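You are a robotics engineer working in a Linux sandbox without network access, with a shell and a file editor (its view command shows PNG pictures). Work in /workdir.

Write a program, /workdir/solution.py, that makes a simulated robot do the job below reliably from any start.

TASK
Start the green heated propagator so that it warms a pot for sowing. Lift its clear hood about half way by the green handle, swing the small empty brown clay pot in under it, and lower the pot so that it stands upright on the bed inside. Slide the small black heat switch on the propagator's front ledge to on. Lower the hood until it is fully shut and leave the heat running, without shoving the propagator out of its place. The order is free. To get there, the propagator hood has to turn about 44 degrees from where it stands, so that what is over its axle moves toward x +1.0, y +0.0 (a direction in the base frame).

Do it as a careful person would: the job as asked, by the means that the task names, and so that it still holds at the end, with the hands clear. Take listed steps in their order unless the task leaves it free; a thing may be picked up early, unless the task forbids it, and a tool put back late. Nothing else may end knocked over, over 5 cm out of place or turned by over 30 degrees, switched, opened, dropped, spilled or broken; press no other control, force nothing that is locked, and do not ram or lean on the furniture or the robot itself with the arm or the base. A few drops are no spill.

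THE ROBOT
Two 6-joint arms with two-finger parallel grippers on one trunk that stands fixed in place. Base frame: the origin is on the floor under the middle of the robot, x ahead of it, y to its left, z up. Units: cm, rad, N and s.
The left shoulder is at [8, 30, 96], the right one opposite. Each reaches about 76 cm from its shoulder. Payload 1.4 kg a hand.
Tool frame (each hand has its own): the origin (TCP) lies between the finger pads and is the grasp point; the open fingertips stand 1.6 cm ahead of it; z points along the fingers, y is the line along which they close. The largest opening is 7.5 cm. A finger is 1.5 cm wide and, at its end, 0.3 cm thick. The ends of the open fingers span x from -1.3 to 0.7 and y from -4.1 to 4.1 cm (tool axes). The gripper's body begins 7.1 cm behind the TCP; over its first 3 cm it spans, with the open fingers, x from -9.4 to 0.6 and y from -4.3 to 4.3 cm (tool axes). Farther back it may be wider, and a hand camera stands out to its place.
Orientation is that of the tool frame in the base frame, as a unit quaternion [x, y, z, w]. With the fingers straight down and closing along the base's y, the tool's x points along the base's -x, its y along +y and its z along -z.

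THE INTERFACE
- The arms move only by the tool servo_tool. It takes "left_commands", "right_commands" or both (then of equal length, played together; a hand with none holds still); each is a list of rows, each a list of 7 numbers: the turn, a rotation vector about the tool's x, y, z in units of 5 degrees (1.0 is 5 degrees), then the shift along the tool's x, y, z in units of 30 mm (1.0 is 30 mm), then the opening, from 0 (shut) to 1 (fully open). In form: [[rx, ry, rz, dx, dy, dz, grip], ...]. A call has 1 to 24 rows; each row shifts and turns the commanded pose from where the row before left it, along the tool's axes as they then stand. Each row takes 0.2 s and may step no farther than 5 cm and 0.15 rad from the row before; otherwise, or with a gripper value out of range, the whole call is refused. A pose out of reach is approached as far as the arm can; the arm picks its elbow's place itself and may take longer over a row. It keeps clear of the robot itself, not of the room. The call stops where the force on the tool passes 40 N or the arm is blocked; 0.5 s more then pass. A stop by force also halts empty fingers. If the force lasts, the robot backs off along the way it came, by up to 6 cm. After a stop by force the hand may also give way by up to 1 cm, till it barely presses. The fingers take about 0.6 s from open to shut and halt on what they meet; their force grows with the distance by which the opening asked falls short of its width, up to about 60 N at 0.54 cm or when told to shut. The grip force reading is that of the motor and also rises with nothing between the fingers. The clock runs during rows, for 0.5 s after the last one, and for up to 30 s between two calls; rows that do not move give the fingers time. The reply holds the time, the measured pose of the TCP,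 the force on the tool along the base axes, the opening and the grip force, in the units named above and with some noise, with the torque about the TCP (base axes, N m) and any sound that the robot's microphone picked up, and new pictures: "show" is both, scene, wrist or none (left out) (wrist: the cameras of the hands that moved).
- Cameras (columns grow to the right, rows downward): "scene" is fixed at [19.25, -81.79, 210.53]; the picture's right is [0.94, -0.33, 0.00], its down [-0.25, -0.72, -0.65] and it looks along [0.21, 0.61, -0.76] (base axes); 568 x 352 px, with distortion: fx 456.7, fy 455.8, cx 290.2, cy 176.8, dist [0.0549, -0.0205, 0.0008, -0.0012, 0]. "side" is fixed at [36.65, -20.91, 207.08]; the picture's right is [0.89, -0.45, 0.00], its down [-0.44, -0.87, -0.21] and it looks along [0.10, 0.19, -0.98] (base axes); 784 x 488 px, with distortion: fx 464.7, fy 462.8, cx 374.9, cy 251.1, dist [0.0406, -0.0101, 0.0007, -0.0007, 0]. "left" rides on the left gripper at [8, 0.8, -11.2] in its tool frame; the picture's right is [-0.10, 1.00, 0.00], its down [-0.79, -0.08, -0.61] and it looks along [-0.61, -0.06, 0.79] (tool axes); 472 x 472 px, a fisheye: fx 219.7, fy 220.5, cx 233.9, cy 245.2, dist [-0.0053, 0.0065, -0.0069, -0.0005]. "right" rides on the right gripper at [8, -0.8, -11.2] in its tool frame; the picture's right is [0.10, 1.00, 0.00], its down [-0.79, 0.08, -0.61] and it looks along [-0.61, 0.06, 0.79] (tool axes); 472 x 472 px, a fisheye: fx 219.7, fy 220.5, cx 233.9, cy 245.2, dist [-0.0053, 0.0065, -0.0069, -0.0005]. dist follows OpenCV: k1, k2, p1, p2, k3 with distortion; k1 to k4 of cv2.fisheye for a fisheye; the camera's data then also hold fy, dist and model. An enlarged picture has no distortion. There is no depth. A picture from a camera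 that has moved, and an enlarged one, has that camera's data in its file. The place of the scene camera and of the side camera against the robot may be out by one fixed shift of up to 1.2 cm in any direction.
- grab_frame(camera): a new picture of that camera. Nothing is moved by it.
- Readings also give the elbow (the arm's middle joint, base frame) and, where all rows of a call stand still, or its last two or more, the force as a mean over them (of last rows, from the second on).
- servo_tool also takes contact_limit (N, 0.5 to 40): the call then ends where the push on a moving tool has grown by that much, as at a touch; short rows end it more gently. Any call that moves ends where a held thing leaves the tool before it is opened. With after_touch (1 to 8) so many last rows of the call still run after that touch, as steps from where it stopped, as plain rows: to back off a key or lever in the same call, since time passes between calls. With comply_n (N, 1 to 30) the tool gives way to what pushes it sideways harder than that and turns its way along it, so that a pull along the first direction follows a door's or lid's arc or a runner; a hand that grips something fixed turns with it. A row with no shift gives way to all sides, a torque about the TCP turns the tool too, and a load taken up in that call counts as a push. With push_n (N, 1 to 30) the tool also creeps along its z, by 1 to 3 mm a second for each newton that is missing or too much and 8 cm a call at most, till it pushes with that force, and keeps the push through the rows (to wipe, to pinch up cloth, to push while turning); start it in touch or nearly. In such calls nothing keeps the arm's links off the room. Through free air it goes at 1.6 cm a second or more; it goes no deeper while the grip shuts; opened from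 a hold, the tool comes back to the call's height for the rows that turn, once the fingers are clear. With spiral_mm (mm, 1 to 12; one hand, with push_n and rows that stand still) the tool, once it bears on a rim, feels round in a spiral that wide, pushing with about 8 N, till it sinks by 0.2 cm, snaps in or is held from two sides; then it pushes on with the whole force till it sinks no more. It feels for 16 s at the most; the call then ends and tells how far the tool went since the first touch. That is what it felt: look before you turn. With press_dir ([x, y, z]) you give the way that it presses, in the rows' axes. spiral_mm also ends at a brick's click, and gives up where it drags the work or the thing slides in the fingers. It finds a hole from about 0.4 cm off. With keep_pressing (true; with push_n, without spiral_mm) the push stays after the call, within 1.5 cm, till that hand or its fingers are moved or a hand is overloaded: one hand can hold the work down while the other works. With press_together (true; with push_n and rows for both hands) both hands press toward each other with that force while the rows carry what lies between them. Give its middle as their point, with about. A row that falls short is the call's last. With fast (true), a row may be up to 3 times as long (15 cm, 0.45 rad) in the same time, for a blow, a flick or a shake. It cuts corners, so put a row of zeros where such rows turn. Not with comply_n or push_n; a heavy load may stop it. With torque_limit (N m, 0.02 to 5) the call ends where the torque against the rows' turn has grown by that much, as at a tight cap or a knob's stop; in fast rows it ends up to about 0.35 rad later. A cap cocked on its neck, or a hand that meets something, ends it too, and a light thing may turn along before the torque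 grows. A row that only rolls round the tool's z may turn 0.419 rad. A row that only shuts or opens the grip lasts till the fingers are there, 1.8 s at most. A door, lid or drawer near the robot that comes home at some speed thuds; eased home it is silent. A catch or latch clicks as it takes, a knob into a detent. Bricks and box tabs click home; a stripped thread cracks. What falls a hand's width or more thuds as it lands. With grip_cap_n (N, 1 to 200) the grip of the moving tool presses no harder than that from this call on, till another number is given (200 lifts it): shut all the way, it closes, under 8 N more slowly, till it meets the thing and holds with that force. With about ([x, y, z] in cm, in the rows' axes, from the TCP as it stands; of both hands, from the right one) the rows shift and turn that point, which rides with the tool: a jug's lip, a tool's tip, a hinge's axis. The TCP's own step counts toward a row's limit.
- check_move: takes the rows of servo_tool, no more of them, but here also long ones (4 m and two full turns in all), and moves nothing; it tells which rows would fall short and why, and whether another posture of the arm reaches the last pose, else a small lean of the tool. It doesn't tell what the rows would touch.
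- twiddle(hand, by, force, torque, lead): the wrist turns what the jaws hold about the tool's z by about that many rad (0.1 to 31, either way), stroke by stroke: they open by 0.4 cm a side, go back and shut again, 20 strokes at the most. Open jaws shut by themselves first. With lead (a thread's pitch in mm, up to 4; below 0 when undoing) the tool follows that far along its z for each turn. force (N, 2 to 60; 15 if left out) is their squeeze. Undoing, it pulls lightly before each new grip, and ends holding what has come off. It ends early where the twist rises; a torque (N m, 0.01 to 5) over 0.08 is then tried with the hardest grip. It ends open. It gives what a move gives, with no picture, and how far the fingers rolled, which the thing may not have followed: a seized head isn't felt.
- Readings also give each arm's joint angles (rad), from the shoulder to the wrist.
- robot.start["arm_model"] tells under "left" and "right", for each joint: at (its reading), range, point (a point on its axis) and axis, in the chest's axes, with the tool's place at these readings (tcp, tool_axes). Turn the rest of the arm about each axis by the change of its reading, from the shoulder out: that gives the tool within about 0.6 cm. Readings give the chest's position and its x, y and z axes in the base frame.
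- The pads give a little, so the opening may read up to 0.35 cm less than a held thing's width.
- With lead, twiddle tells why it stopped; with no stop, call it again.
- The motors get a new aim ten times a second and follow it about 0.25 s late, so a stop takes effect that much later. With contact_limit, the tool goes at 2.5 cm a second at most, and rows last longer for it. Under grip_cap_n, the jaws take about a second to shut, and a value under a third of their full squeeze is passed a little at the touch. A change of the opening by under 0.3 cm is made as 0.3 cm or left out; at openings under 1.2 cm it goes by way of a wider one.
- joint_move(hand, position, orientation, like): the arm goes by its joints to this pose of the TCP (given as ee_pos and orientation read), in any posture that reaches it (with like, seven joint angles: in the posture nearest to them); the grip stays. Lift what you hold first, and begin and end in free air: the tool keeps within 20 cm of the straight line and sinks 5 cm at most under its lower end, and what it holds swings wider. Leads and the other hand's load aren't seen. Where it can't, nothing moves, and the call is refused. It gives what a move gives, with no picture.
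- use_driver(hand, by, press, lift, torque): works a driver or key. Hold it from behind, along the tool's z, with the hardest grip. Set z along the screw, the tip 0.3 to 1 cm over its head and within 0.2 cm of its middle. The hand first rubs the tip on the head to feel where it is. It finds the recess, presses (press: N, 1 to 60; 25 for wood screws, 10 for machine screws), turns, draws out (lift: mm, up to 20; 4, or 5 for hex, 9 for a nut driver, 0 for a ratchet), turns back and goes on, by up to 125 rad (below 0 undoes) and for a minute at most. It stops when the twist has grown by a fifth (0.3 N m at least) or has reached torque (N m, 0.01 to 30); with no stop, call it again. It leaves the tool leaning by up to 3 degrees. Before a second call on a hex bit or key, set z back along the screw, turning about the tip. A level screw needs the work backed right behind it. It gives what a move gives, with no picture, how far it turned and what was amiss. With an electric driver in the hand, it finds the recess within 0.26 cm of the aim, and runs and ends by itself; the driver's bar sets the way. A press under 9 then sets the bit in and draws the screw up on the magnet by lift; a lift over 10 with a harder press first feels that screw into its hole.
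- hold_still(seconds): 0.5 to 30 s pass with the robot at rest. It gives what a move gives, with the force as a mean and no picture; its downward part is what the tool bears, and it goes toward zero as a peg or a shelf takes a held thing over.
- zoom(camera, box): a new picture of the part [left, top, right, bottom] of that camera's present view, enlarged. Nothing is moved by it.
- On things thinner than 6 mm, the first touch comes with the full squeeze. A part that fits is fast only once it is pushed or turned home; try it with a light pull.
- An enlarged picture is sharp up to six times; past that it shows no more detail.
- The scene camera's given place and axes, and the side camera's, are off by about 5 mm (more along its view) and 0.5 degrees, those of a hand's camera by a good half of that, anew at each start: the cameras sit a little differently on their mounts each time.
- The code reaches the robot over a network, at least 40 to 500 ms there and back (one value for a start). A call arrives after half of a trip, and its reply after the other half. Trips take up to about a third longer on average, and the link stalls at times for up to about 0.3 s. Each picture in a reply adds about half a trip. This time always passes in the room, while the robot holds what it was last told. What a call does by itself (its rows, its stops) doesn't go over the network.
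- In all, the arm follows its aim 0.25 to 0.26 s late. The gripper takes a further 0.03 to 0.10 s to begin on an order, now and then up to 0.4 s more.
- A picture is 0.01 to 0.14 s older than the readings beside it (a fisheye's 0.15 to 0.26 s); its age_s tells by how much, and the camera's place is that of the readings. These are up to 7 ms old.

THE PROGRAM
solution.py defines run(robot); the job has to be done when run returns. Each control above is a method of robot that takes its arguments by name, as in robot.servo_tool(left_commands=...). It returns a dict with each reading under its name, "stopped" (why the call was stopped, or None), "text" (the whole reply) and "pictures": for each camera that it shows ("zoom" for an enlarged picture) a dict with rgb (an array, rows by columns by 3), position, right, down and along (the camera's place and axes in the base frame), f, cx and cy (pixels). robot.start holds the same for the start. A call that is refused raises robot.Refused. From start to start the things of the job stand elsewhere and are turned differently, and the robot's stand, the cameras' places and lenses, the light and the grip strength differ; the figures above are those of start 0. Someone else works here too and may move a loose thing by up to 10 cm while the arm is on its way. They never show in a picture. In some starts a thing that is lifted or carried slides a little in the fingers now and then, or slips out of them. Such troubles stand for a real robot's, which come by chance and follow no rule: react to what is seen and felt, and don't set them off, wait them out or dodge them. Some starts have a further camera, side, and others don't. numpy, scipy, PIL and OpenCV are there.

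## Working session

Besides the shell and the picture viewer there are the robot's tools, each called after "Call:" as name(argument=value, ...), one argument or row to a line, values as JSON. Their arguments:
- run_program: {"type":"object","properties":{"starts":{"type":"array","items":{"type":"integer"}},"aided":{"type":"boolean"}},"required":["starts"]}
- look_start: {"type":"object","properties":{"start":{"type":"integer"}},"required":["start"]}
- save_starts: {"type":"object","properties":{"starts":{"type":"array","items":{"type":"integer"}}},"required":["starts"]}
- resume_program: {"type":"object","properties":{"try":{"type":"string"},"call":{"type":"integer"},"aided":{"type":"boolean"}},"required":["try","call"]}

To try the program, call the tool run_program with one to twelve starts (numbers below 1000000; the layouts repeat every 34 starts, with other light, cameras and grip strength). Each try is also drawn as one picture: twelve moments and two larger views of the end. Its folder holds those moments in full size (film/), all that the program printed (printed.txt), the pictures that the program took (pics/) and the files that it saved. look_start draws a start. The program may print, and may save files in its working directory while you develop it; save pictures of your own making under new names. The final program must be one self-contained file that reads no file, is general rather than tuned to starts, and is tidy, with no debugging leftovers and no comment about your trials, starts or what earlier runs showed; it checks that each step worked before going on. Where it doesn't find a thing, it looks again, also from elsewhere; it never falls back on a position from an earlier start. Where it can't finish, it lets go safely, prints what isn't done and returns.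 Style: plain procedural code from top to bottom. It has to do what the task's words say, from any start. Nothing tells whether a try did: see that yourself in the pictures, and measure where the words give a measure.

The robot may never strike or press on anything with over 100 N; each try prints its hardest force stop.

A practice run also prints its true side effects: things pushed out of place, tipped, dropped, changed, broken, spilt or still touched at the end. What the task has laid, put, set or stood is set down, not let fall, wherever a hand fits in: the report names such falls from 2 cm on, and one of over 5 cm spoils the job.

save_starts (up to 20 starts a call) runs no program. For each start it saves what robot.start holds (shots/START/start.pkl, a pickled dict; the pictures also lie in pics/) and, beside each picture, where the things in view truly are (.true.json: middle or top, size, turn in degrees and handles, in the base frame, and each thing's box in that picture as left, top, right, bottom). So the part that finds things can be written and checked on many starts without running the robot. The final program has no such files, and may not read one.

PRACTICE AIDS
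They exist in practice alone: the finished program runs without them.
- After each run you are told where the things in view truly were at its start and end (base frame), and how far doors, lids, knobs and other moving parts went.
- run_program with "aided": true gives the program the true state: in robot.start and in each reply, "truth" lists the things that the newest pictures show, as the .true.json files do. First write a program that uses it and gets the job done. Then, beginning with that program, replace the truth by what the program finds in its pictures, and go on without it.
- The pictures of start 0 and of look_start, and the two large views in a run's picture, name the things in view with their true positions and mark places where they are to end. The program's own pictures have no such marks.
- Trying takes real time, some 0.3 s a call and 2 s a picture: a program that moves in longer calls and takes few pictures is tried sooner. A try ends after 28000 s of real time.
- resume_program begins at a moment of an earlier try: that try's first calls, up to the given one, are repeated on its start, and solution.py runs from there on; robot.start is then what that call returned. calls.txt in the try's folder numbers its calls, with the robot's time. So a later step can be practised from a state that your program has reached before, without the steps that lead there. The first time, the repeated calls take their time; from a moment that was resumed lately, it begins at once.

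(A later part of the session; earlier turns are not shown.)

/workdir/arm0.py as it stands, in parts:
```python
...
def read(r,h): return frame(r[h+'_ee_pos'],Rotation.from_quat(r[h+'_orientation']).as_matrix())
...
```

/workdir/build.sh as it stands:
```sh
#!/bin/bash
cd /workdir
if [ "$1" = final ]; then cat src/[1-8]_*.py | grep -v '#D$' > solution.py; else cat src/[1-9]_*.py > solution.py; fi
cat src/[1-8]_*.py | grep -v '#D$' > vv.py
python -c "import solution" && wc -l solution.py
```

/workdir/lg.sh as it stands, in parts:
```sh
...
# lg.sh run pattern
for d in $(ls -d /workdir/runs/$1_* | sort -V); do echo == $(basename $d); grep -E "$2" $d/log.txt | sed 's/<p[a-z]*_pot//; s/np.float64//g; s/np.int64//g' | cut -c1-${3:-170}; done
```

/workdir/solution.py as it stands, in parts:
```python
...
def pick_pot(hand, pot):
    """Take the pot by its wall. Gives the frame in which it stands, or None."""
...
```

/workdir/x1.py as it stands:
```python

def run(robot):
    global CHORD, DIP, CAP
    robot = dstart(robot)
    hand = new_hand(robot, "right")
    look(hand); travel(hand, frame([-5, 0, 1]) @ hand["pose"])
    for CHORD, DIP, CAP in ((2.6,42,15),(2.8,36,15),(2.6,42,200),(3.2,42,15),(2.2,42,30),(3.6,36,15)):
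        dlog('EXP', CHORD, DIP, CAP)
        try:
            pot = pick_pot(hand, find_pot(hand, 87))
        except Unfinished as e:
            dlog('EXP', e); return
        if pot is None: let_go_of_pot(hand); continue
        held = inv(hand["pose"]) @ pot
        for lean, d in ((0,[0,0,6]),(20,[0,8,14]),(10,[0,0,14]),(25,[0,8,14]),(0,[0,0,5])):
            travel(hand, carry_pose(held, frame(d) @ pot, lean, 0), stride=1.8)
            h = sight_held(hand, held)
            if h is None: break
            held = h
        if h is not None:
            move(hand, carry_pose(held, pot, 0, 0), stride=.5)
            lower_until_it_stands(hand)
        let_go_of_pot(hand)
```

```bash
cd /workdir && f(){ sed 's/np.float64//g; s/TRUE.*pot/TRUE pot/; s/trim \[[^]]*\]//' | cut -c1-260; }; echo 0; grep -A14 "^#104 " runs/011_start0/log.txt | f; echo 15; grep -A22 "^#44 " runs/011_start15/log.txt | f; echo 28;  grep -A14 "^#54 " runs/011_start28/log.txt | f; echo 4; sed -n 5,32p runs/011_start4/log.txt | f
```

```text
0
#104 pic right sight_pot<pick_pot 
   sight pot [ 56.94 -33.74  86.52] [-2.4  1.7 -4. ] 0.95
   tool in grasp [ 0.12 -0.16 -0.01] [-0.1 -1.6  0.2] 0.0
#105 t=161 r set_opening<pick_pot at [ 56.84 -37.    92.07] lag [-0.06  0.19  0.6 ]  F=[-1  0  1] w=1.5 gf=0.1   
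      TRUE pot [57.1, -33.6, 90.7] tilt 3
#106 t=163 r set_opening<pick_pot at [ 56.91 -36.91  92.12] lag [0.01 0.28 0.65]  F=[1 0 3] w=1.02 gf=11.8   
      TRUE pot [57.1, -33.7, 90.6] tilt 2
#107 t=165 r travel at [ 57.31 -36.65  97.16] lag [-0.06  0.26 -0.95]  F=[0 0 0] w=0.0 gf=46.6 stopped in row 5 (right hand): the held thing left the tool; the commanded pose is now the measured one ['stopped in row 5 (right hand): the held thing left the tool
      TRUE pot [56.1, -33.2, 90.5] tilt 0
#108 pic right sight_held 
#109 t=167 r travel<relax<let_go_of_pot at [ 57.3  -36.65  97.17] lag [-0.01  0.    0.01]  F=[1 1 0] w=0.0 gf=45.9   
#110 t=169 r set_opening<let_go_of_pot at [ 57.3  -36.64  97.17] lag [-0.01  0.01  0.01]  F=[0 1 0] w=1.6 gf=0.2   
#111 t=171 r set_opening<let_go_of_pot at [ 57.3  -36.65  97.17] lag [-0.01  0.    0.01]  F=[ 0 -1 -1] w=3.2 gf=0.1   
#112 t=174 r let_go_of_pot at [ 53.84 -36.51 103.71] lag [ 0.21  0.05 -0.86]  F=[-1  1 -3] w=3.2 gf=0.0   
EXP 2.2 42 30
15
#44 pic right sight_pot<pick_pot 
   sight pot [ 65.42 -33.23  87.43] [ 0.7 -1.6 -5.1] 0.96
   tool in grasp [-0.01  0.1   0.12] [-0.1 -1.1 -0.1] 0.0
#45 t=54 r set_opening<pick_pot at [ 64.88 -36.47  93.37] lag [-0.05  0.17  0.62]  F=[-2  0  1] w=1.53 gf=0.0   
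#46 t=56 r set_opening<pick_pot at [ 64.92 -36.54  93.42] lag [-0.01  0.1   0.67]  F=[-3  0  1] w=0.86 gf=27.5   
      TRUE pot [65.3, -33.1, 90.6] tilt 2
#47 t=58 r travel at [ 64.68 -36.34  97.19] lag [-0.68  0.21 -2.24]  F=[-2  0 -4] w=0.8 gf=23.4   
      TRUE pot [64.8, -32.9, 94.1] tilt 1
#48 pic right sight_held 
   sight held [ 64.77 -33.06  91.16] [ 1.  -0.7 -5.1] 0.96
   tool in pot [ 0.19 -3.17  6.09] [ 5.9 36.7  1.9] 0.8
#49 t=60 r travel at [ 63.98 -31.36 105.33] lag [ 0.4  -2.75 -2.82]  F=[ 0  0 -1] w=0.0 gf=8.2 stopped in row 6 (right hand): the held thing left the tool; the commanded pose is now the measured one ['stopped in row 6 (right hand): the held thing left the tool
      TRUE pot [68.7, -39.4, 90.4] tilt 83
#50 pic right sight_held 
#51 t=61 r travel<relax<let_go_of_pot at [ 63.98 -31.36 105.34] lag [0.   0.   0.01]  F=[ 0 -1  0] w=0.0 gf=9.1   
#52 t=63 r set_opening<let_go_of_pot at [ 63.98 -31.35 105.33] lag [0.   0.01 0.  ]  F=[-1  1  0] w=1.6 gf=0.1   
#53 t=65 r set_opening<let_go_of_pot at [ 63.98 -31.34 105.34] lag [0.   0.02 0.01]  F=[-1 -1  0] w=3.19 gf=0.0   
#54 t=68 r let_go_of_pot at [ 59.62 -31.66 110.64] lag [ 0.3   0.18 -0.43]  F=[2 1 0] w=3.19 gf=0.2   
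EXP 2.6 42 200
#55 t=70 r travel<find_pot at [ 36.09 -28.88 109.83] lag [ 0.09  0.12 -0.17]  F=[ 1  0 -2] w=7.46 gf=0.1   
   mount [0.02 0.21 0.02] 0.91
#56 pic right find_pot 
   search pot [ 70.24 -38.72  84.04] [-1.7 -0.5  0. ] 0.25
28
#54 pic right sight_pot<pick_pot 
   sight pot [ 68.69 -35.64  88.13] [-0.1 -2.9 -3.7] 0.96
   tool in grasp [-0.28 -0.08  0.12] [-0.9 -2.2  0.1] 0.0
#55 t=81 r set_opening<pick_pot at [ 68.01 -39.    94.39] lag [ 0.4  -0.05  0.91]  F=[0 0 1] w=1.48 gf=0.1   
#56 t=83 r set_opening<pick_pot at [ 68.04 -39.    94.42] lag [ 0.43 -0.05  0.94]  F=[0 0 2] w=0.75 gf=31.9   
      TRUE pot [68.9, -35.8, 90.6] tilt 2
#57 t=85 r travel at [ 68.8  -38.8  100.97] lag [0.32 0.22 0.53]  F=[0 0 1] w=0.0 gf=18.7 stopped in row 5 (right hand): the held thing left the tool; the commanded pose is now the measured one ['stopped in row 5 (right hand): the held thing left the tool; the
      TRUE pot [70.9, -41.0, 90.5] tilt 0
#58 pic right sight_held 
#59 t=87 r travel<relax<let_go_of_pot at [ 68.8  -38.79 100.97] lag [0.   0.01 0.  ]  F=[1 0 0] w=0.0 gf=18.7   
#60 t=89 r set_opening<let_go_of_pot at [ 68.8  -38.81 100.97] lag [ 0.   -0.01  0.  ]  F=[2 0 0] w=1.59 gf=0.0   
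#61 t=91 r set_opening<let_go_of_pot at [ 68.8  -38.81 100.97] lag [ 0.   -0.01  0.  ]  F=[2 0 1] w=3.19 gf=0.1   
#62 t=94 r let_go_of_pot at [ 64.84 -38.81 106.77] lag [ 0.41 -0.03 -0.64]  F=[ 7 -1  1] w=3.19 gf=0.1   
EXP 2.6 42 200
#63 t=97 r travel<find_pot at [ 36.34 -29.19 110.16] lag [ 0.34 -0.19  0.16]  F=[ 4 -1  4] w=7.51 gf=0.0   
4
EXP 2.6 42 15
#3 t=4 r travel<find_pot at [ 36.2  -28.96 109.61] lag [ 0.2   0.04 -0.39]  F=[ 1 -1 -2] w=7.5 gf=0.1   
   mount [-0.12 -0.05 -0.05] 0.81
#4 pic right find_pot 
   search pot [ 53.83 -36.72  86.03] [ 1.3 -0.5  0.1] 0.86
   check every row is in reach
   choice 42
#6 t=6 r travel<pick_pot at [ 46.29 -38.28 101.41] lag [-0.01  0.1   0.39]  F=[-1  1  1] w=3.6 gf=0.1   
#7 pic right sight_pot<pick_pot 
   sight pot [ 54.45 -36.65  86.69] [ 2.2 -0.7  0.2] 0.93
#8 t=8 r pick_pot at [ 53.23 -40.16  98.47] lag [-0.41  0.19 -0.07]  F=[-5  2 -1] w=3.6 gf=0.1   
      TRUE pot [52.6, -43.9, 90.5] tilt 0
#9 t=9 r settle<pick_pot at [ 53.63 -40.25  97.32] lag [-0.03  0.03  0.68]  F=[0 1 2] w=3.6 gf=0.0   
#10 t=10 r settle<pick_pot at [ 53.66 -40.24  96.47] lag [-0.04  0.07  0.51]  F=[-1  0  2] w=3.6 gf=0.1   
#11 pic right sight_pot<pick_pot 
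   sight pot [ 53.09 -37.54  86.19] [-10.2   1.2  -0.3] 0.0
#12 t=11 r travel<relax<let_go_of_pot at [ 53.67 -40.22  96.49] lag [0.01 0.02 0.02]  F=[0 0 0] w=3.6 gf=0.2   
#13 t=14 r let_go_of_pot at [ 50.07 -39.56 102.94] lag [ 0.12  0.07 -0.84]  F=[ 1  1 -2] w=3.6 gf=0.0   
EXP 2.8 36 15
#14 t=16 r travel<find_pot at [ 36.22 -29.   109.46] lag [ 0.22  0.   -0.54]  F=[ 0  0 -3] w=7.5 gf=0.2   
   mount [-0.12 -0.02 -0.03] 0.84
#15 pic right find_pot 
   search pot [ 51.92 -43.43  85.89] [ 1.1 -0.3  0. ] 0.89
   check every row is in reach
   choice 36
#17 t=19 r travel<pick_pot at [ 44.26 -43.85 101.43] lag [-0.02  0.07  0.29]  F=[1 0 2] w=3.6 gf=0.1   
#18 pic right sight_pot<pick_pot 
   sight pot [ 52.87 -43.34  86.7 ] [ 1.9 -1.   0.3] 0.95
```

```bash
cd /workdir && sed -i 's/in ((2.6,42,15).*/in ((2.6,42,200),(2.6,42,200),(2.6,42,200),(2.9,42,200),(2.3,42,200),(2.6,42,200)):/' x1.py && ./build.sh && cat x1.py >> solution.py
cat > ex.py <<'E'
import sys,glob,re
for d in sorted(glob.glob(f'runs/{sys.argv[1]}_*'),key=lambda s:int(s.split('start')[1])):
    print(d)
    for part in open(d+'/log.txt').read().split('EXP')[1:]:
        g=re.findall(r'set_opening<pick_pot.* w=([\d.]+) gf=([\d.]+)',part)
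        t=re.findall(r'tool in pot \[\s*(\S+)\s+(\S+)\s+(\S+)\s*\] \[\s*(\S+)\s+(\S+)\s+(\S+)\s*\] (\S+)',part)
        l=re.findall(r'left the tool.*\n.*pot (\[.*)',part)
        print('  ',part.split('\n')[0],re.findall(r'choice (\d+)',part)[:1],g[-1:],' '.join(f"{float(x[2]):.1f}/{float(x[4]):.0f}/{x[6]}" for x in t),'LOST' if 'left the tool' in part else '',l)
E
```

```text
824 solution.py
```

Call:
run_program(
  starts=[15,28,1,2,3,6,7,9],
  aided=true,
)

```text
start 15: the program ran to its end; ended at 216 s after 173 calls; force stops 0; side effects: none; picture: runs/012_start15/film.png
truly, at the start (base frame, cm): propagator hood middle [70.7, 28.0, 102.8], turned to -0.0 degrees (shut 0.0, open 100.0); clay pot middle [65.3, -33.0, 90.5], turned -144.0 degrees; propagator bed top [71.0, 28.0, 89.8], turned 0.0 degrees; heat switch middle [54.0, 22.5, 92.9], slid to 0.0 (shut 0.0, open 1.4); broad bean seed middle [53.6, -4.1, 87.7], turned -13.0 degrees; broad bean seed middle [56.4, -4.1, 87.7], turned 2.0 degrees; bean saucer middle [55.0, -3.0, 88.0], turned 0.0 degrees; broad bean seed middle [53.6, -1.9, 87.7], turned 3.0 degrees; broad bean seed middle [56.4, -1.9, 87.7], turned -12.0 degrees; heated propagator middle [69.0, 28.0, 90.7], turned 0.0 degrees; right store cupboard door middle [50.7, -37.7, 49.0], turned to 0.0 degrees (shut 0.0, open 108.0); vent slider middle [71.0, 25.5, 106.7], slid to 0.0 (shut 0.0, open 4.8)
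truly, at the end (base frame, cm): propagator hood middle [70.7, 28.0, 102.8], turned to -0.0 degrees (shut 0.0, open 100.0); clay pot middle [66.1, -33.7, 90.5], turned -128.0 degrees; propagator bed top [71.0, 28.0, 89.8], turned 0.0 degrees; heat switch middle [54.0, 22.5, 92.9], slid to 0.0 (shut 0.0, open 1.4); bag of potting mix middle [89.0, -40.0, 104.4], turned -90.0 degrees; broad bean seed middle [56.4, -4.1, 87.7], turned 2.0 degrees; broad bean seed middle [53.6, -4.1, 87.7], turned -13.0 degrees; bean saucer middle [55.0, -3.0, 88.0], turned 0.0 degrees; broad bean seed middle [56.4, -1.9, 87.7], turned -12.0 degrees; broad bean seed middle [53.6, -1.9, 87.7], turned 3.0 degrees; heated propagator middle [69.0, 28.0, 90.7], turned 0.0 degrees; vent slider middle [71.0, 25.5, 106.7], slid to 0.0 (shut 0.0, open 4.8)
truly, parts that move: propagator hood turns from 0 (shut) to 100 (open) degrees: -0 at the start, -0 to -0 on the way, -0 at the end; heat switch slides from 0 (shut) to 14 (open) mm: 0 at the start, 0 to 0 on the way, 0 at the end; right store cupboard door turns from 0 (shut) to 108 (open) degrees: 0 at the start, 0 to 0 on the way, 0 at the end; vent slider slides from 0 (shut) to 48 (open) mm: 0 at the start, 0 to 0 on the way, 0 at the end

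start 28: the program ran to its end; ended at 288 s after 188 calls; force stops 0; side effects: none; picture: runs/012_start28/film.png
truly, at the start (base frame, cm): propagator hood middle [70.7, 23.0, 102.8], turned to -0.0 degrees (shut 0.0, open 100.0); clay pot middle [68.9, -36.3, 90.5], turned 25.0 degrees; propagator bed top [71.0, 23.0, 89.8], turned 0.0 degrees; heat switch middle [54.0, 17.5, 92.9], slid to 0.0 (shut 0.0, open 1.4); broad bean seed middle [53.6, -9.1, 87.7], turned -13.0 degrees; broad bean seed middle [56.4, -9.1, 87.7], turned 2.0 degrees; bean saucer middle [55.0, -8.0, 88.0], turned 0.0 degrees; broad bean seed middle [53.6, -6.9, 87.7], turned 3.0 degrees; broad bean seed middle [56.4, -6.9, 87.7], turned -12.0 degrees; heated propagator middle [69.0, 23.0, 90.7], turned 0.0 degrees; vent slider middle [71.0, 20.5, 106.7], slid to 0.0 (shut 0.0, open 4.8); top chest drawer middle [69.3, 55.0, 74.4], slid to 0.0 (shut 0.0, open 44.5); soaking saucer middle [59.0, 68.0, 89.0], turned 0.0 degrees; right store cupboard door middle [50.7, -42.7, 49.0], turned to 0.0 degrees (shut 0.0, open 108.0)
truly, at the end (base frame, cm): propagator hood middle [70.7, 23.0, 102.8], turned to -0.0 degrees (shut 0.0, open 100.0); clay pot middle [69.8, -36.4, 90.5], turned 33.0 degrees; propagator bed top [71.0, 23.0, 89.8], turned 0.0 degrees; heat switch middle [54.0, 17.5, 92.9], slid to 0.0 (shut 0.0, open 1.4); bag of potting mix middle [89.0, -45.0, 104.4], turned -90.0 degrees; heated propagator middle [69.0, 23.0, 90.7], turned 0.0 degrees; broad bean seed middle [56.4, -9.1, 87.7], turned 2.0 degrees; broad bean seed middle [53.6, -9.1, 87.7], turned -13.0 degrees; bean saucer middle [55.0, -8.0, 88.0], turned 0.0 degrees; broad bean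 seed middle [56.4, -6.9, 87.7], turned -12.0 degrees; broad bean seed middle [53.6, -6.9, 87.7], turned 3.0 degrees; vent slider middle [71.0, 20.5, 106.7], slid to 0.0 (shut 0.0, open 4.8); top chest drawer middle [69.3, 55.0, 74.4], slid to 0.0 (shut 0.0, open 44.5); soaking saucer middle [59.0, 68.0, 89.0], turned 0.0 degrees
truly, parts that move: propagator hood turns from 0 (shut) to 100 (open) degrees: -0 at the start, -0 to -0 on the way, -0 at the end; heat switch slides from 0 (shut) to 14 (open) mm: 0 at the start, 0 to 0 on the way, 0 at the end; vent slider slides from 0 (shut) to 48 (open) mm: 0 at the start, 0 to 0 on the way, 0 at the end; top chest drawer slides from 0 (shut) to 445 (open) mm: 0 at the start, 0 to 0 on the way, 0 at the end; right store cupboard door turns from 0 (shut) to 108 (open) degrees: 0 at the start, 0 to 0 on the way, 0 at the end

start 1: the program ran to its end; ended at 263 s after 187 calls; force stops 0; side effects: none; picture: runs/012_start1/film.png
truly, at the start (base frame, cm): propagator hood middle [70.7, 28.0, 102.8], turned to -0.0 degrees (shut 0.0, open 100.0); clay pot middle [57.7, -30.7, 90.5], turned -146.0 degrees; heat switch middle [54.0, 22.5, 92.9], slid to 0.0 (shut 0.0, open 1.4); broad bean seed middle [53.6, -4.1, 87.7], turned -13.0 degrees; heated propagator middle [69.0, 28.0, 90.7], turned 0.0 degrees; broad bean seed middle [56.4, -4.1, 87.7], turned 2.0 degrees; bean saucer middle [55.0, -3.0, 88.0], turned 0.0 degrees; broad bean seed middle [53.6, -1.9, 87.7], turned 3.0 degrees; broad bean seed middle [56.4, -1.9, 87.7], turned -12.0 degrees; vent slider middle [71.0, 25.5, 106.7], slid to 0.0 (shut 0.0, open 4.8); right store cupboard door middle [50.7, -37.7, 49.0], turned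 to 0.0 degrees (shut 0.0, open 108.0); top chest drawer middle [69.3, 60.0, 74.4], slid to 0.0 (shut 0.0, open 44.5)
truly, at the end (base frame, cm): propagator hood middle [70.7, 28.0, 102.8], turned to -0.0 degrees (shut 0.0, open 100.0); clay pot middle [57.0, -30.2, 90.5], turned -110.0 degrees; heat switch middle [54.0, 22.5, 92.9], slid to 0.0 (shut 0.0, open 1.4); heated propagator middle [69.0, 28.0, 90.7], turned 0.0 degrees; broad bean seed middle [53.6, -4.1, 87.7], turned -13.0 degrees; broad bean seed middle [56.4, -4.1, 87.7], turned 2.0 degrees; bean saucer middle [55.0, -3.0, 88.0], turned 0.0 degrees; broad bean seed middle [53.6, -1.9, 87.7], turned 3.0 degrees; broad bean seed middle [56.4, -1.9, 87.7], turned -12.0 degrees; vent slider middle [71.0, 25.5, 106.7], slid to 0.0 (shut 0.0, open 4.8); bag of potting mix middle [89.0, -40.0, 104.4], turned -90.0 degrees; top chest drawer middle [69.3, 60.0, 74.4], slid to 0.0 (shut 0.0, open 44.5)
truly, parts that move: propagator hood turns from 0 (shut) to 100 (open) degrees: -0 at the start, -0 to -0 on the way, -0 at the end; heat switch slides from 0 (shut) to 14 (open) mm: 0 at the start, 0 to 0 on the way, 0 at the end; vent slider slides from 0 (shut) to 48 (open) mm: 0 at the start, 0 to 0 on the way, 0 at the end; right store cupboard door turns from 0 (shut) to 108 (open) degrees: 0 at the start, 0 to 0 on the way, 0 at the end; top chest drawer slides from 0 (shut) to 445 (open) mm: 0 at the start, 0 to 0 on the way, 0 at the end

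start 2: the program ran to its end; ended at 226 s after 182 calls; force stops 0; side effects: none; picture: runs/012_start2/film.png
truly, at the start (base frame, cm): propagator hood middle [70.7, 23.0, 102.8], turned to -0.0 degrees (shut 0.0, open 100.0); clay pot middle [54.7, -26.8, 90.5], turned 125.0 degrees; propagator bed top [71.0, 23.0, 89.8], turned 0.0 degrees; heat switch middle [54.0, 17.5, 92.9], slid to 0.0 (shut 0.0, open 1.4); broad bean seed middle [53.6, -9.1, 87.7], turned -13.0 degrees; broad bean seed middle [56.4, -9.1, 87.7], turned 2.0 degrees; bean saucer middle [55.0, -8.0, 88.0], turned 0.0 degrees; broad bean seed middle [53.6, -6.9, 87.7], turned 3.0 degrees; broad bean seed middle [56.4, -6.9, 87.7], turned -12.0 degrees; heated propagator middle [69.0, 23.0, 90.7], turned 0.0 degrees; vent slider middle [71.0, 20.5, 106.7], slid to 0.0 (shut 0.0, open 4.8); top chest drawer middle [69.3, 55.0, 74.4], slid to 0.0 (shut 0.0, open 44.5); right store cupboard door middle [50.7, -42.7, 49.0], turned to 0.0 degrees (shut 0.0, open 108.0); soaking saucer middle [59.0, 68.0, 89.0], turned 0.0 degrees
truly, at the end (base frame, cm): propagator hood middle [70.7, 23.0, 102.8], turned to -0.0 degrees (shut 0.0, open 100.0); clay pot middle [56.3, -25.5, 90.5], turned 130.0 degrees; propagator bed top [71.0, 23.0, 89.8], turned 0.0 degrees; heat switch middle [54.0, 17.5, 92.9], slid to 0.0 (shut 0.0, open 1.4); broad bean seed middle [53.6, -9.1, 87.7], turned -13.0 degrees; broad bean seed middle [56.4, -9.1, 87.7], turned 2.0 degrees; bean saucer middle [55.0, -8.0, 88.0], turned 0.0 degrees; broad bean seed middle [53.6, -6.9, 87.7], turned 3.0 degrees; broad bean seed middle [56.4, -6.9, 87.7], turned -12.0 degrees; heated propagator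 middle [69.0, 23.0, 90.7], turned 0.0 degrees; vent slider middle [71.0, 20.5, 106.7], slid to 0.0 (shut 0.0, open 4.8); bag of potting mix middle [89.0, -45.0, 104.4], turned -90.0 degrees; top chest drawer middle [69.3, 55.0, 74.4], slid to 0.0 (shut 0.0, open 44.5); soaking saucer middle [59.0, 68.0, 89.0], turned 0.0 degrees
truly, parts that move: propagator hood turns from 0 (shut) to 100 (open) degrees: -0 at the start, -0 to -0 on the way, -0 at the end; heat switch slides from 0 (shut) to 14 (open) mm: 0 at the start, 0 to 0 on the way, 0 at the end; vent slider slides from 0 (shut) to 48 (open) mm: 0 at the start, 0 to 0 on the way, 0 at the end; top chest drawer slides from 0 (shut) to 445 (open) mm: 0 at the start, 0 to 0 on the way, 0 at the end; right store cupboard door turns from 0 (shut) to 108 (open) degrees: 0 at the start, 0 to 0 on the way, 0 at the end

start 3: the program ran to its end; ended at 283 s after 189 calls; force stops 0; side effects: none; picture: runs/012_start3/film.png
truly, at the start (base frame, cm): propagator hood middle [70.7, 23.0, 102.8], turned to -0.0 degrees (shut 0.0, open 100.0); clay pot middle [67.4, -34.2, 90.5], turned -111.0 degrees; propagator bed top [71.0, 23.0, 89.8], turned 0.0 degrees; heat switch middle [54.0, 17.5, 92.9], slid to 0.0 (shut 0.0, open 1.4); broad bean seed middle [53.6, -9.1, 87.7], turned -13.0 degrees; broad bean seed middle [56.4, -9.1, 87.7], turned 2.0 degrees; bean saucer middle [55.0, -8.0, 88.0], turned 0.0 degrees; broad bean seed middle [53.6, -6.9, 87.7], turned 3.0 degrees; broad bean seed middle [56.4, -6.9, 87.7], turned -12.0 degrees; heated propagator middle [69.0, 23.0, 90.7], turned 0.0 degrees; vent slider middle [71.0, 20.5, 106.7], slid to 0.0 (shut 0.0, open 4.8);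 top chest drawer middle [69.3, 55.0, 74.4], slid to 0.0 (shut 0.0, open 44.5); soaking saucer middle [59.0, 68.0, 89.0], turned 0.0 degrees; right store cupboard door middle [50.7, -42.7, 49.0], turned to 0.0 degrees (shut 0.0, open 108.0)
truly, at the end (base frame, cm): propagator hood middle [70.7, 23.0, 102.8], turned to -0.0 degrees (shut 0.0, open 100.0); clay pot middle [68.0, -33.2, 90.5], turned -79.0 degrees; propagator bed top [71.0, 23.0, 89.8], turned 0.0 degrees; heat switch middle [54.0, 17.5, 92.9], slid to 0.0 (shut 0.0, open 1.4); bag of potting mix middle [89.0, -45.0, 104.4], turned -90.0 degrees; heated propagator middle [69.0, 23.0, 90.7], turned 0.0 degrees; broad bean seed middle [56.4, -9.1, 87.7], turned 2.0 degrees; broad bean seed middle [53.6, -9.1, 87.7], turned -13.0 degrees; bean saucer middle [55.0, -8.0, 88.0], turned 0.0 degrees; broad bean seed middle [56.4, -6.9, 87.7], turned -12.0 degrees; broad bean seed middle [53.6, -6.9, 87.7], turned 3.0 degrees; vent slider middle [71.0, 20.5, 106.7], slid to 0.0 (shut 0.0, open 4.8); top chest drawer middle [69.3, 55.0, 74.4], slid to 0.0 (shut 0.0, open 44.5); soaking saucer middle [59.0, 68.0, 89.0], turned 0.0 degrees
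truly, parts that move: propagator hood turns from 0 (shut) to 100 (open) degrees: -0 at the start, -0 to -0 on the way, -0 at the end; heat switch slides from 0 (shut) to 14 (open) mm: 0 at the start, 0 to 0 on the way, 0 at the end; vent slider slides from 0 (shut) to 48 (open) mm: 0 at the start, 0 to 0 on the way, 0 at the end; top chest drawer slides from 0 (shut) to 445 (open) mm: 0 at the start, 0 to 0 on the way, 0 at the end; right store cupboard door turns from 0 (shut) to 108 (open) degrees: 0 at the start, 0 to 0 on the way, 0 at the end

start 6: the program ran to its end; ended at 228 s after 182 calls; force stops 0; side effects: none; picture: runs/012_start6/film.png
truly, at the start (base frame, cm): propagator hood middle [70.7, 23.0, 102.8], turned to -0.0 degrees (shut 0.0, open 100.0); clay pot middle [57.3, -32.4, 90.5], turned -9.0 degrees; propagator bed top [71.0, 23.0, 89.8], turned 0.0 degrees; heat switch middle [54.0, 17.5, 92.9], slid to 0.0 (shut 0.0, open 1.4); broad bean seed middle [53.6, -9.1, 87.7], turned -13.0 degrees; broad bean seed middle [56.4, -9.1, 87.7], turned 2.0 degrees; bean saucer middle [55.0, -8.0, 88.0], turned 0.0 degrees; broad bean seed middle [53.6, -6.9, 87.7], turned 3.0 degrees; broad bean seed middle [56.4, -6.9, 87.7], turned -12.0 degrees; heated propagator middle [69.0, 23.0, 90.7], turned 0.0 degrees; vent slider middle [71.0, 20.5, 106.7], slid to 0.0 (shut 0.0, open 4.8); top chest drawer middle [69.3, 55.0, 74.4], slid to 0.0 (shut 0.0, open 44.5); soaking saucer middle [59.0, 68.0, 89.0], turned 0.0 degrees; right store cupboard door middle [50.7, -42.7, 49.0], turned to 0.0 degrees (shut 0.0, open 108.0)
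truly, at the end (base frame, cm): propagator hood middle [70.7, 23.0, 102.8], turned to -0.0 degrees (shut 0.0, open 100.0); clay pot middle [56.3, -31.2, 90.5], turned 3.0 degrees; propagator bed top [71.0, 23.0, 89.8], turned 0.0 degrees; heat switch middle [54.0, 17.5, 92.9], slid to 0.0 (shut 0.0, open 1.4); broad bean seed middle [53.6, -9.1, 87.7], turned -13.0 degrees; broad bean seed middle [56.4, -9.1, 87.7], turned 2.0 degrees; bean saucer middle [55.0, -8.0, 88.0], turned 0.0 degrees; broad bean seed middle [53.6, -6.9, 87.7], turned 3.0 degrees; broad bean seed middle [56.4, -6.9, 87.7], turned -12.0 degrees; heated propagator middle [69.0, 23.0, 90.7], turned 0.0 degrees; vent slider middle [71.0, 20.5, 106.7], slid to 0.0 (shut 0.0, open 4.8); bag of potting mix middle [89.0, -45.0, 104.4], turned -90.0 degrees; top chest drawer middle [69.3, 55.0, 74.4], slid to 0.0 (shut 0.0, open 44.5); soaking saucer middle [59.0, 68.0, 89.0], turned 0.0 degrees
truly, parts that move: propagator hood turns from 0 (shut) to 100 (open) degrees: -0 at the start, -0 to -0 on the way, -0 at the end; heat switch slides from 0 (shut) to 14 (open) mm: 0 at the start, 0 to 0 on the way, 0 at the end; vent slider slides from 0 (shut) to 48 (open) mm: 0 at the start, 0 to 0 on the way, 0 at the end; top chest drawer slides from 0 (shut) to 445 (open) mm: 0 at the start, 0 to 0 on the way, 0 at the end; right store cupboard door turns from 0 (shut) to 108 (open) degrees: 0 at the start, 0 to 0 on the way, 0 at the end

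start 7: the program ran to its end; ended at 297 s after 174 calls; force stops 0; side effects: none; picture: runs/012_start7/film.png
truly, at the start (base frame, cm): propagator hood middle [70.7, 23.0, 102.8], turned to -0.0 degrees (shut 0.0, open 100.0); clay pot middle [59.1, -30.6, 90.5], turned 10.0 degrees; propagator bed top [71.0, 23.0, 89.8], turned 0.0 degrees; heat switch middle [54.0, 17.5, 92.9], slid to 0.0 (shut 0.0, open 1.4); broad bean seed middle [53.6, -9.1, 87.7], turned -13.0 degrees; broad bean seed middle [56.4, -9.1, 87.7], turned 2.0 degrees; bean saucer middle [55.0, -8.0, 88.0], turned 0.0 degrees; broad bean seed middle [53.6, -6.9, 87.7], turned 3.0 degrees; broad bean seed middle [56.4, -6.9, 87.7], turned -12.0 degrees; heated propagator middle [69.0, 23.0, 90.7], turned 0.0 degrees; vent slider middle [71.0, 20.5, 106.7], slid to 0.0 (shut 0.0, open 4.8); top chest drawer middle [69.3, 55.0, 74.4], slid to 0.0 (shut 0.0, open 44.5); soaking saucer middle [59.0, 68.0, 89.0], turned 0.0 degrees; right store cupboard door middle [50.7, -42.7, 49.0], turned to 0.0 degrees (shut 0.0, open 108.0)
truly, at the end (base frame, cm): propagator hood middle [70.7, 23.0, 102.8], turned to -0.0 degrees (shut 0.0, open 100.0); clay pot middle [58.3, -33.7, 90.5], turned 44.0 degrees; propagator bed top [71.0, 23.0, 89.8], turned 0.0 degrees; heat switch middle [54.0, 17.5, 92.9], slid to 0.0 (shut 0.0, open 1.4); broad bean seed middle [53.6, -9.1, 87.7], turned -13.0 degrees; broad bean seed middle [56.4, -9.1, 87.7], turned 2.0 degrees; heated propagator middle [69.0, 23.0, 90.7], turned 0.0 degrees; bean saucer middle [55.0, -8.0, 88.0], turned 0.0 degrees; broad bean seed middle [53.6, -6.9, 87.7], turned 3.0 degrees; broad bean seed middle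 [56.4, -6.9, 87.7], turned -12.0 degrees; bag of potting mix middle [89.0, -45.0, 104.4], turned -90.0 degrees; vent slider middle [71.0, 20.5, 106.7], slid to 0.0 (shut 0.0, open 4.8); top chest drawer middle [69.3, 55.0, 74.4], slid to 0.0 (shut 0.0, open 44.5); soaking saucer middle [59.0, 68.0, 89.0], turned 0.0 degrees
truly, parts that move: propagator hood turns from 0 (shut) to 100 (open) degrees: -0 at the start, -0 to -0 on the way, -0 at the end; heat switch slides from 0 (shut) to 14 (open) mm: 0 at the start, 0 to 0 on the way, 0 at the end; vent slider slides from 0 (shut) to 48 (open) mm: 0 at the start, 0 to 0 on the way, 0 at the end; top chest drawer slides from 0 (shut) to 445 (open) mm: 0 at the start, 0 to 0 on the way, 0 at the end; right store cupboard door turns from 0 (shut) to 108 (open) degrees: 0 at the start, 0 to 0 on the way, 0 at the end

start 9: the program ran to its end; ended at 210 s after 174 calls; force stops 0; side effects: none; picture: runs/012_start9/film.png
truly, at the start (base frame, cm): propagator hood middle [70.7, 18.0, 102.8], turned to -0.0 degrees (shut 0.0, open 100.0); clay pot middle [60.9, -44.0, 90.5], turned 99.0 degrees; propagator bed top [71.0, 18.0, 89.8], turned 0.0 degrees; heat switch middle [54.0, 12.5, 92.9], slid to 0.0 (shut 0.0, open 1.4); broad bean seed middle [53.6, -14.1, 87.7], turned -13.0 degrees; broad bean seed middle [53.6, -11.9, 87.7], turned 3.0 degrees; bean saucer middle [55.0, -13.0, 88.0], turned 0.0 degrees; broad bean seed middle [56.4, -14.1, 87.7], turned 2.0 degrees; broad bean seed middle [56.4, -11.9, 87.7], turned -12.0 degrees; heated propagator middle [69.0, 18.0, 90.7], turned 0.0 degrees; soaking saucer middle [59.0, 63.0, 89.0], turned 0.0 degrees; top chest drawer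 middle [69.3, 50.0, 74.4], slid to 0.0 (shut 0.0, open 44.5); vent slider middle [71.0, 15.5, 106.7], slid to 0.0 (shut 0.0, open 4.8); right store cupboard door middle [50.7, -47.7, 49.0], turned to 0.0 degrees (shut 0.0, open 108.0); second chest drawer middle [69.3, 50.0, 60.9], slid to 0.0 (shut 0.0, open 44.5)
truly, at the end (base frame, cm): propagator hood middle [70.7, 18.0, 102.8], turned to -0.0 degrees (shut 0.0, open 100.0); clay pot middle [60.2, -42.2, 90.5], turned 112.0 degrees; propagator bed top [71.0, 18.0, 89.8], turned 0.0 degrees; heat switch middle [54.0, 12.5, 92.9], slid to 0.0 (shut 0.0, open 1.4); heated propagator middle [69.0, 18.0, 90.7], turned 0.0 degrees; broad bean seed middle [56.4, -14.1, 87.7], turned 2.0 degrees; broad bean seed middle [53.6, -14.1, 87.7], turned -13.0 degrees; bag of potting mix middle [89.0, -50.0, 104.4], turned -90.0 degrees; bean saucer middle [55.0, -13.0, 88.0], turned 0.0 degrees; broad bean seed middle [56.4, -11.9, 87.7], turned -12.0 degrees; broad bean seed middle [53.6, -11.9, 87.7], turned 3.0 degrees; soaking saucer middle [59.0, 63.0, 89.0], turned 0.0 degrees; top chest drawer middle [69.3, 50.0, 74.4], slid to 0.0 (shut 0.0, open 44.5); vent slider middle [71.0, 15.5, 106.7], slid to 0.0 (shut 0.0, open 4.8)
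truly, parts that move: propagator hood turns from 0 (shut) to 100 (open) degrees: -0 at the start, -0 to -0 on the way, -0 at the end; heat switch slides from 0 (shut) to 14 (open) mm: 0 at the start, 0 to 0 on the way, 0 at the end; top chest drawer slides from 0 (shut) to 445 (open) mm: 0 at the start, 0 to 0 on the way, 0 at the end; vent slider slides from 0 (shut) to 48 (open) mm: 0 at the start, 0 to 0 on the way, 0 at the end; right store cupboard door turns from 0 (shut) to 108 (open) degrees: 0 at the start, 0 to 0 on the way, 0 at the end; second chest drawer slides from 0 (shut) to 445 (open) mm: 0 at the start, 0 to 0 on the way, 0 at the end
```

```bash
cd /workdir && python ex.py 012
```

```text
runs/012_start1
    2.6 42 200 ['42'] [('0.82', '58.9')] 6.0/41/0.79 6.0/42/0.79 5.9/41/0.79 6.0/41/0.79 6.0/41/0.79  []
    2.6 42 200 ['42'] [('0.79', '59.1')] 5.9/42/0.79 5.9/42/0.79 5.8/41/0.79 5.9/42/0.76 5.9/42/0.76  []
    2.6 42 200 ['42'] [('0.73', '59.3')] 6.1/41/0.73 6.1/41/0.73 6.0/41/0.73 6.1/41/0.73 6.1/41/0.73  []
    2.9 42 200 ['42'] [('0.92', '59.0')] 5.8/43/0.92 5.8/43/0.92 5.7/42/0.92 5.7/43/0.92 5.7/42/0.92  []
    2.3 42 200 ['42'] [('0.66', '58.9')] 6.4/42/0.66 6.4/42/0.66 6.4/42/0.66 6.4/42/0.66 6.4/43/0.66  []
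    2.6 42 200 ['42'] [('0.79', '59.1')] 6.0/41/0.79 6.0/41/0.79 6.0/41/0.79 6.0/41/0.79 6.0/41/0.79  []
runs/012_start2
    2.6 42 200 ['42'] [('0.86', '52.9')] 5.8/43/0.86 5.8/42/0.83 5.8/43/0.83 5.7/40/0.83 5.7/41/0.83  []
    2.6 42 200 ['42'] [('0.83', '52.8')] 6.0/41/0.83 5.9/40/0.8 5.9/40/0.8 6.0/40/0.8 6.0/41/0.8  []
    2.6 42 200 ['42'] [('0.83', '52.7')] 5.7/42/0.83 5.7/40/0.83 5.7/40/0.83 5.7/40/0.83 5.7/40/0.83  []
    2.9 42 200 ['42'] [('0.9', '53.0')] 5.5/43/0.9 5.5/40/0.9 5.5/41/0.9 5.5/40/0.9 5.5/41/0.9  []
    2.3 42 200 ['42'] [('0.74', '53.7')] 6.0/42/0.74 6.0/39/0.74 5.9/40/0.74 6.0/39/0.74 5.9/40/0.74  []
    2.6 42 200 ['42'] [('0.83', '52.8')] 5.8/42/0.83 5.8/39/0.8 5.8/39/0.8 5.8/39/0.8 5.8/39/0.8  []
runs/012_start3
    2.6 42 200 ['42'] [('0.75', '51.8')] 5.9/42/0.75 5.9/42/0.75 5.9/42/0.75 5.9/42/0.75 5.9/42/0.75  []
    2.6 42 200 ['42'] [('0.7', '52.3')] 6.2/41/0.7 6.3/41/0.7 6.2/41/0.7 6.2/41/0.7 6.2/41/0.7  []
    2.6 42 200 ['42'] [('0.85', '51.6')] 6.0/42/0.85 6.0/42/0.85 6.0/42/0.85 6.0/42/0.85 6.0/42/0.85  []
    2.9 42 200 ['42'] [('0.82', '51.8')] 6.0/42/0.82 6.0/42/0.82 6.0/42/0.8 6.0/42/0.8 6.0/42/0.8  []
    2.3 42 200 ['42'] [('0.68', '51.9')] 6.4/41/0.68 6.4/42/0.68 6.4/42/0.68 6.4/41/0.68 6.4/42/0.68  []
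    2.6 42 200 ['42'] [('0.65', '52.0')] 6.5/42/0.65 6.5/42/0.65 6.5/42/0.65 6.5/42/0.65 6.4/42/0.65  []
runs/012_start6
    2.6 42 200 ['42'] [('0.79', '51.1')] 6.1/41/0.79 6.0/41/0.79 6.0/40/0.79 6.1/41/0.79 6.0/41/0.79  []
    2.6 42 200 ['42'] [('0.77', '50.7')] 6.1/41/0.77 6.1/40/0.77 6.1/40/0.77 6.1/40/0.77 6.1/41/0.77  []
    2.6 42 200 ['42'] [('0.76', '50.9')] 6.1/41/0.76 6.0/42/0.76 6.0/41/0.76 6.0/42/0.76 6.1/41/0.76  []
    2.9 42 200 ['42'] [('0.82', '50.5')] 5.8/42/0.82 5.8/41/0.82 5.8/41/0.82 5.8/42/0.82 5.8/42/0.82  []
    2.3 42 200 ['42'] [('0.7', '50.9')] 6.4/41/0.7 6.3/40/0.7 6.4/40/0.7 6.3/40/0.7 6.3/41/0.7  []
    2.6 42 200 ['42'] [('0.82', '50.7')] 5.9/41/0.82 5.9/41/0.81 5.9/41/0.81 5.9/41/0.81 5.9/42/0.81  []
runs/012_start7
    2.6 42 200 ['42'] [('0.86', '58.2')] 5.9/42/0.86 5.9/42/0.86 5.9/42/0.86 6.0/42/0.86 5.9/42/0.86  []
    2.6 42 200 ['42'] [('0.79', '58.2')] 5.9/42/0.79 5.9/44/0.76 5.9/44/0.76 6.0/44/0.76 6.1/48/0.68  []
    2.6 42 200 ['42'] [('0.83', '57.9')] 5.9/42/0.83 6.0/44/0.72 6.0/44/0.72 6.0/44/0.72 6.2/48/0.65  []
    2.9 42 200 ['42'] [('0.97', '57.6')] 8.0/34/0.32 LOST ['[58.3, -34.2, 90.5] tilt 0']
    2.3 42 200 ['42'] [('0.79', '57.8')] 6.1/41/0.76 6.1/41/0.76 6.1/41/0.76 6.1/41/0.76 6.1/42/0.76  []
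    2.6 42 200 ['42'] [('0.79', '57.9')] 5.9/42/0.79 6.0/44/0.72 5.9/43/0.72 6.0/44/0.72 5.9/44/0.72  []
runs/012_start9
    2.6 42 200 ['42'] [('0.82', '55.8')] 6.2/41/0.82 LOST ['[60.4, -43.2, 90.5] tilt 0']
    2.6 42 200 ['42'] [('0.82', '56.3')] 6.1/41/0.82 6.1/41/0.82 6.2/44/0.7 6.2/44/0.7 6.2/45/0.7  []
    2.6 42 200 ['42'] [('0.78', '56.1')] 6.1/41/0.78 6.1/41/0.78 6.2/41/0.78 6.2/42/0.7 6.2/43/0.7  []
    2.9 42 200 ['42'] [('0.86', '56.2')] 6.2/50/0.66 6.2/49/0.62 6.2/50/0.62 6.3/52/0.62 6.3/52/0.59  []
    2.3 42 200 ['42'] [('0.7', '55.9')] 6.4/41/0.7 6.5/44/0.62 6.5/46/0.59 6.5/46/0.59 6.5/46/0.59  []
    2.6 42 200 ['42'] [('0.78', '56.2')] 6.0/41/0.78 6.0/41/0.78 6.0/41/0.78 6.1/43/0.74 6.2/44/0.74  []
runs/012_start15
    2.6 42 200 ['42'] [('0.84', '56.6')] 5.8/42/0.82 5.9/42/0.82 5.9/42/0.82 5.9/42/0.82 5.8/42/0.82  []
    2.6 42 200 ['42'] [('0.78', '56.7')] 5.9/42/0.76 5.9/42/0.76 5.9/42/0.76 6.0/42/0.76 5.9/42/0.76  []
    2.6 42 200 ['42'] [('0.76', '57.3')] 5.9/42/0.76 6.0/42/0.76 5.9/42/0.76 6.0/42/0.76 6.0/42/0.76  []
    2.9 42 200 ['42'] [('0.86', '56.2')] 5.8/44/0.73 5.9/44/0.73 5.8/45/0.73 6.0/52/0.63 6.0/52/0.63  []
    2.3 42 200 ['42'] [('0.69', '56.8')] 6.1/43/0.69 6.1/42/0.69 6.4/48/0.61 6.4/48/0.61 6.4/48/0.61  []
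    2.6 42 200 ['42'] [('0.73', '57.4')]  LOST ['[66.1, -33.7, 90.5] tilt 0']
runs/012_start28
    2.6 42 200 ['42'] [('0.7', '52.8')] 6.2/44/0.7 6.1/44/0.7 6.2/44/0.7 6.1/44/0.7 5.9/44/0.7  []
    2.6 42 200 ['42'] [('0.7', '53.4')] 6.3/41/0.7 6.2/41/0.7 6.2/41/0.7 6.3/41/0.7 6.2/41/0.7  []
    2.6 42 200 ['42'] [('0.67', '52.7')] 6.4/41/0.67 6.3/41/0.67 6.4/41/0.67 6.4/41/0.67 6.4/41/0.67  []
    2.9 42 200 ['42'] [('0.87', '52.5')] 5.5/44/0.87 5.8/43/0.87 5.8/43/0.84 5.8/43/0.84 5.8/43/0.84  []
    2.3 42 200 ['42'] [('0.78', '53.2')]  LOST ['[69.5, -36.6, 90.5] tilt 0']
    2.6 42 200 ['39'] [('0.87', '52.6')] 6.0/38/0.87 6.1/37/0.84 6.1/38/0.84 6.1/38/0.84 6.1/38/0.84  []
```

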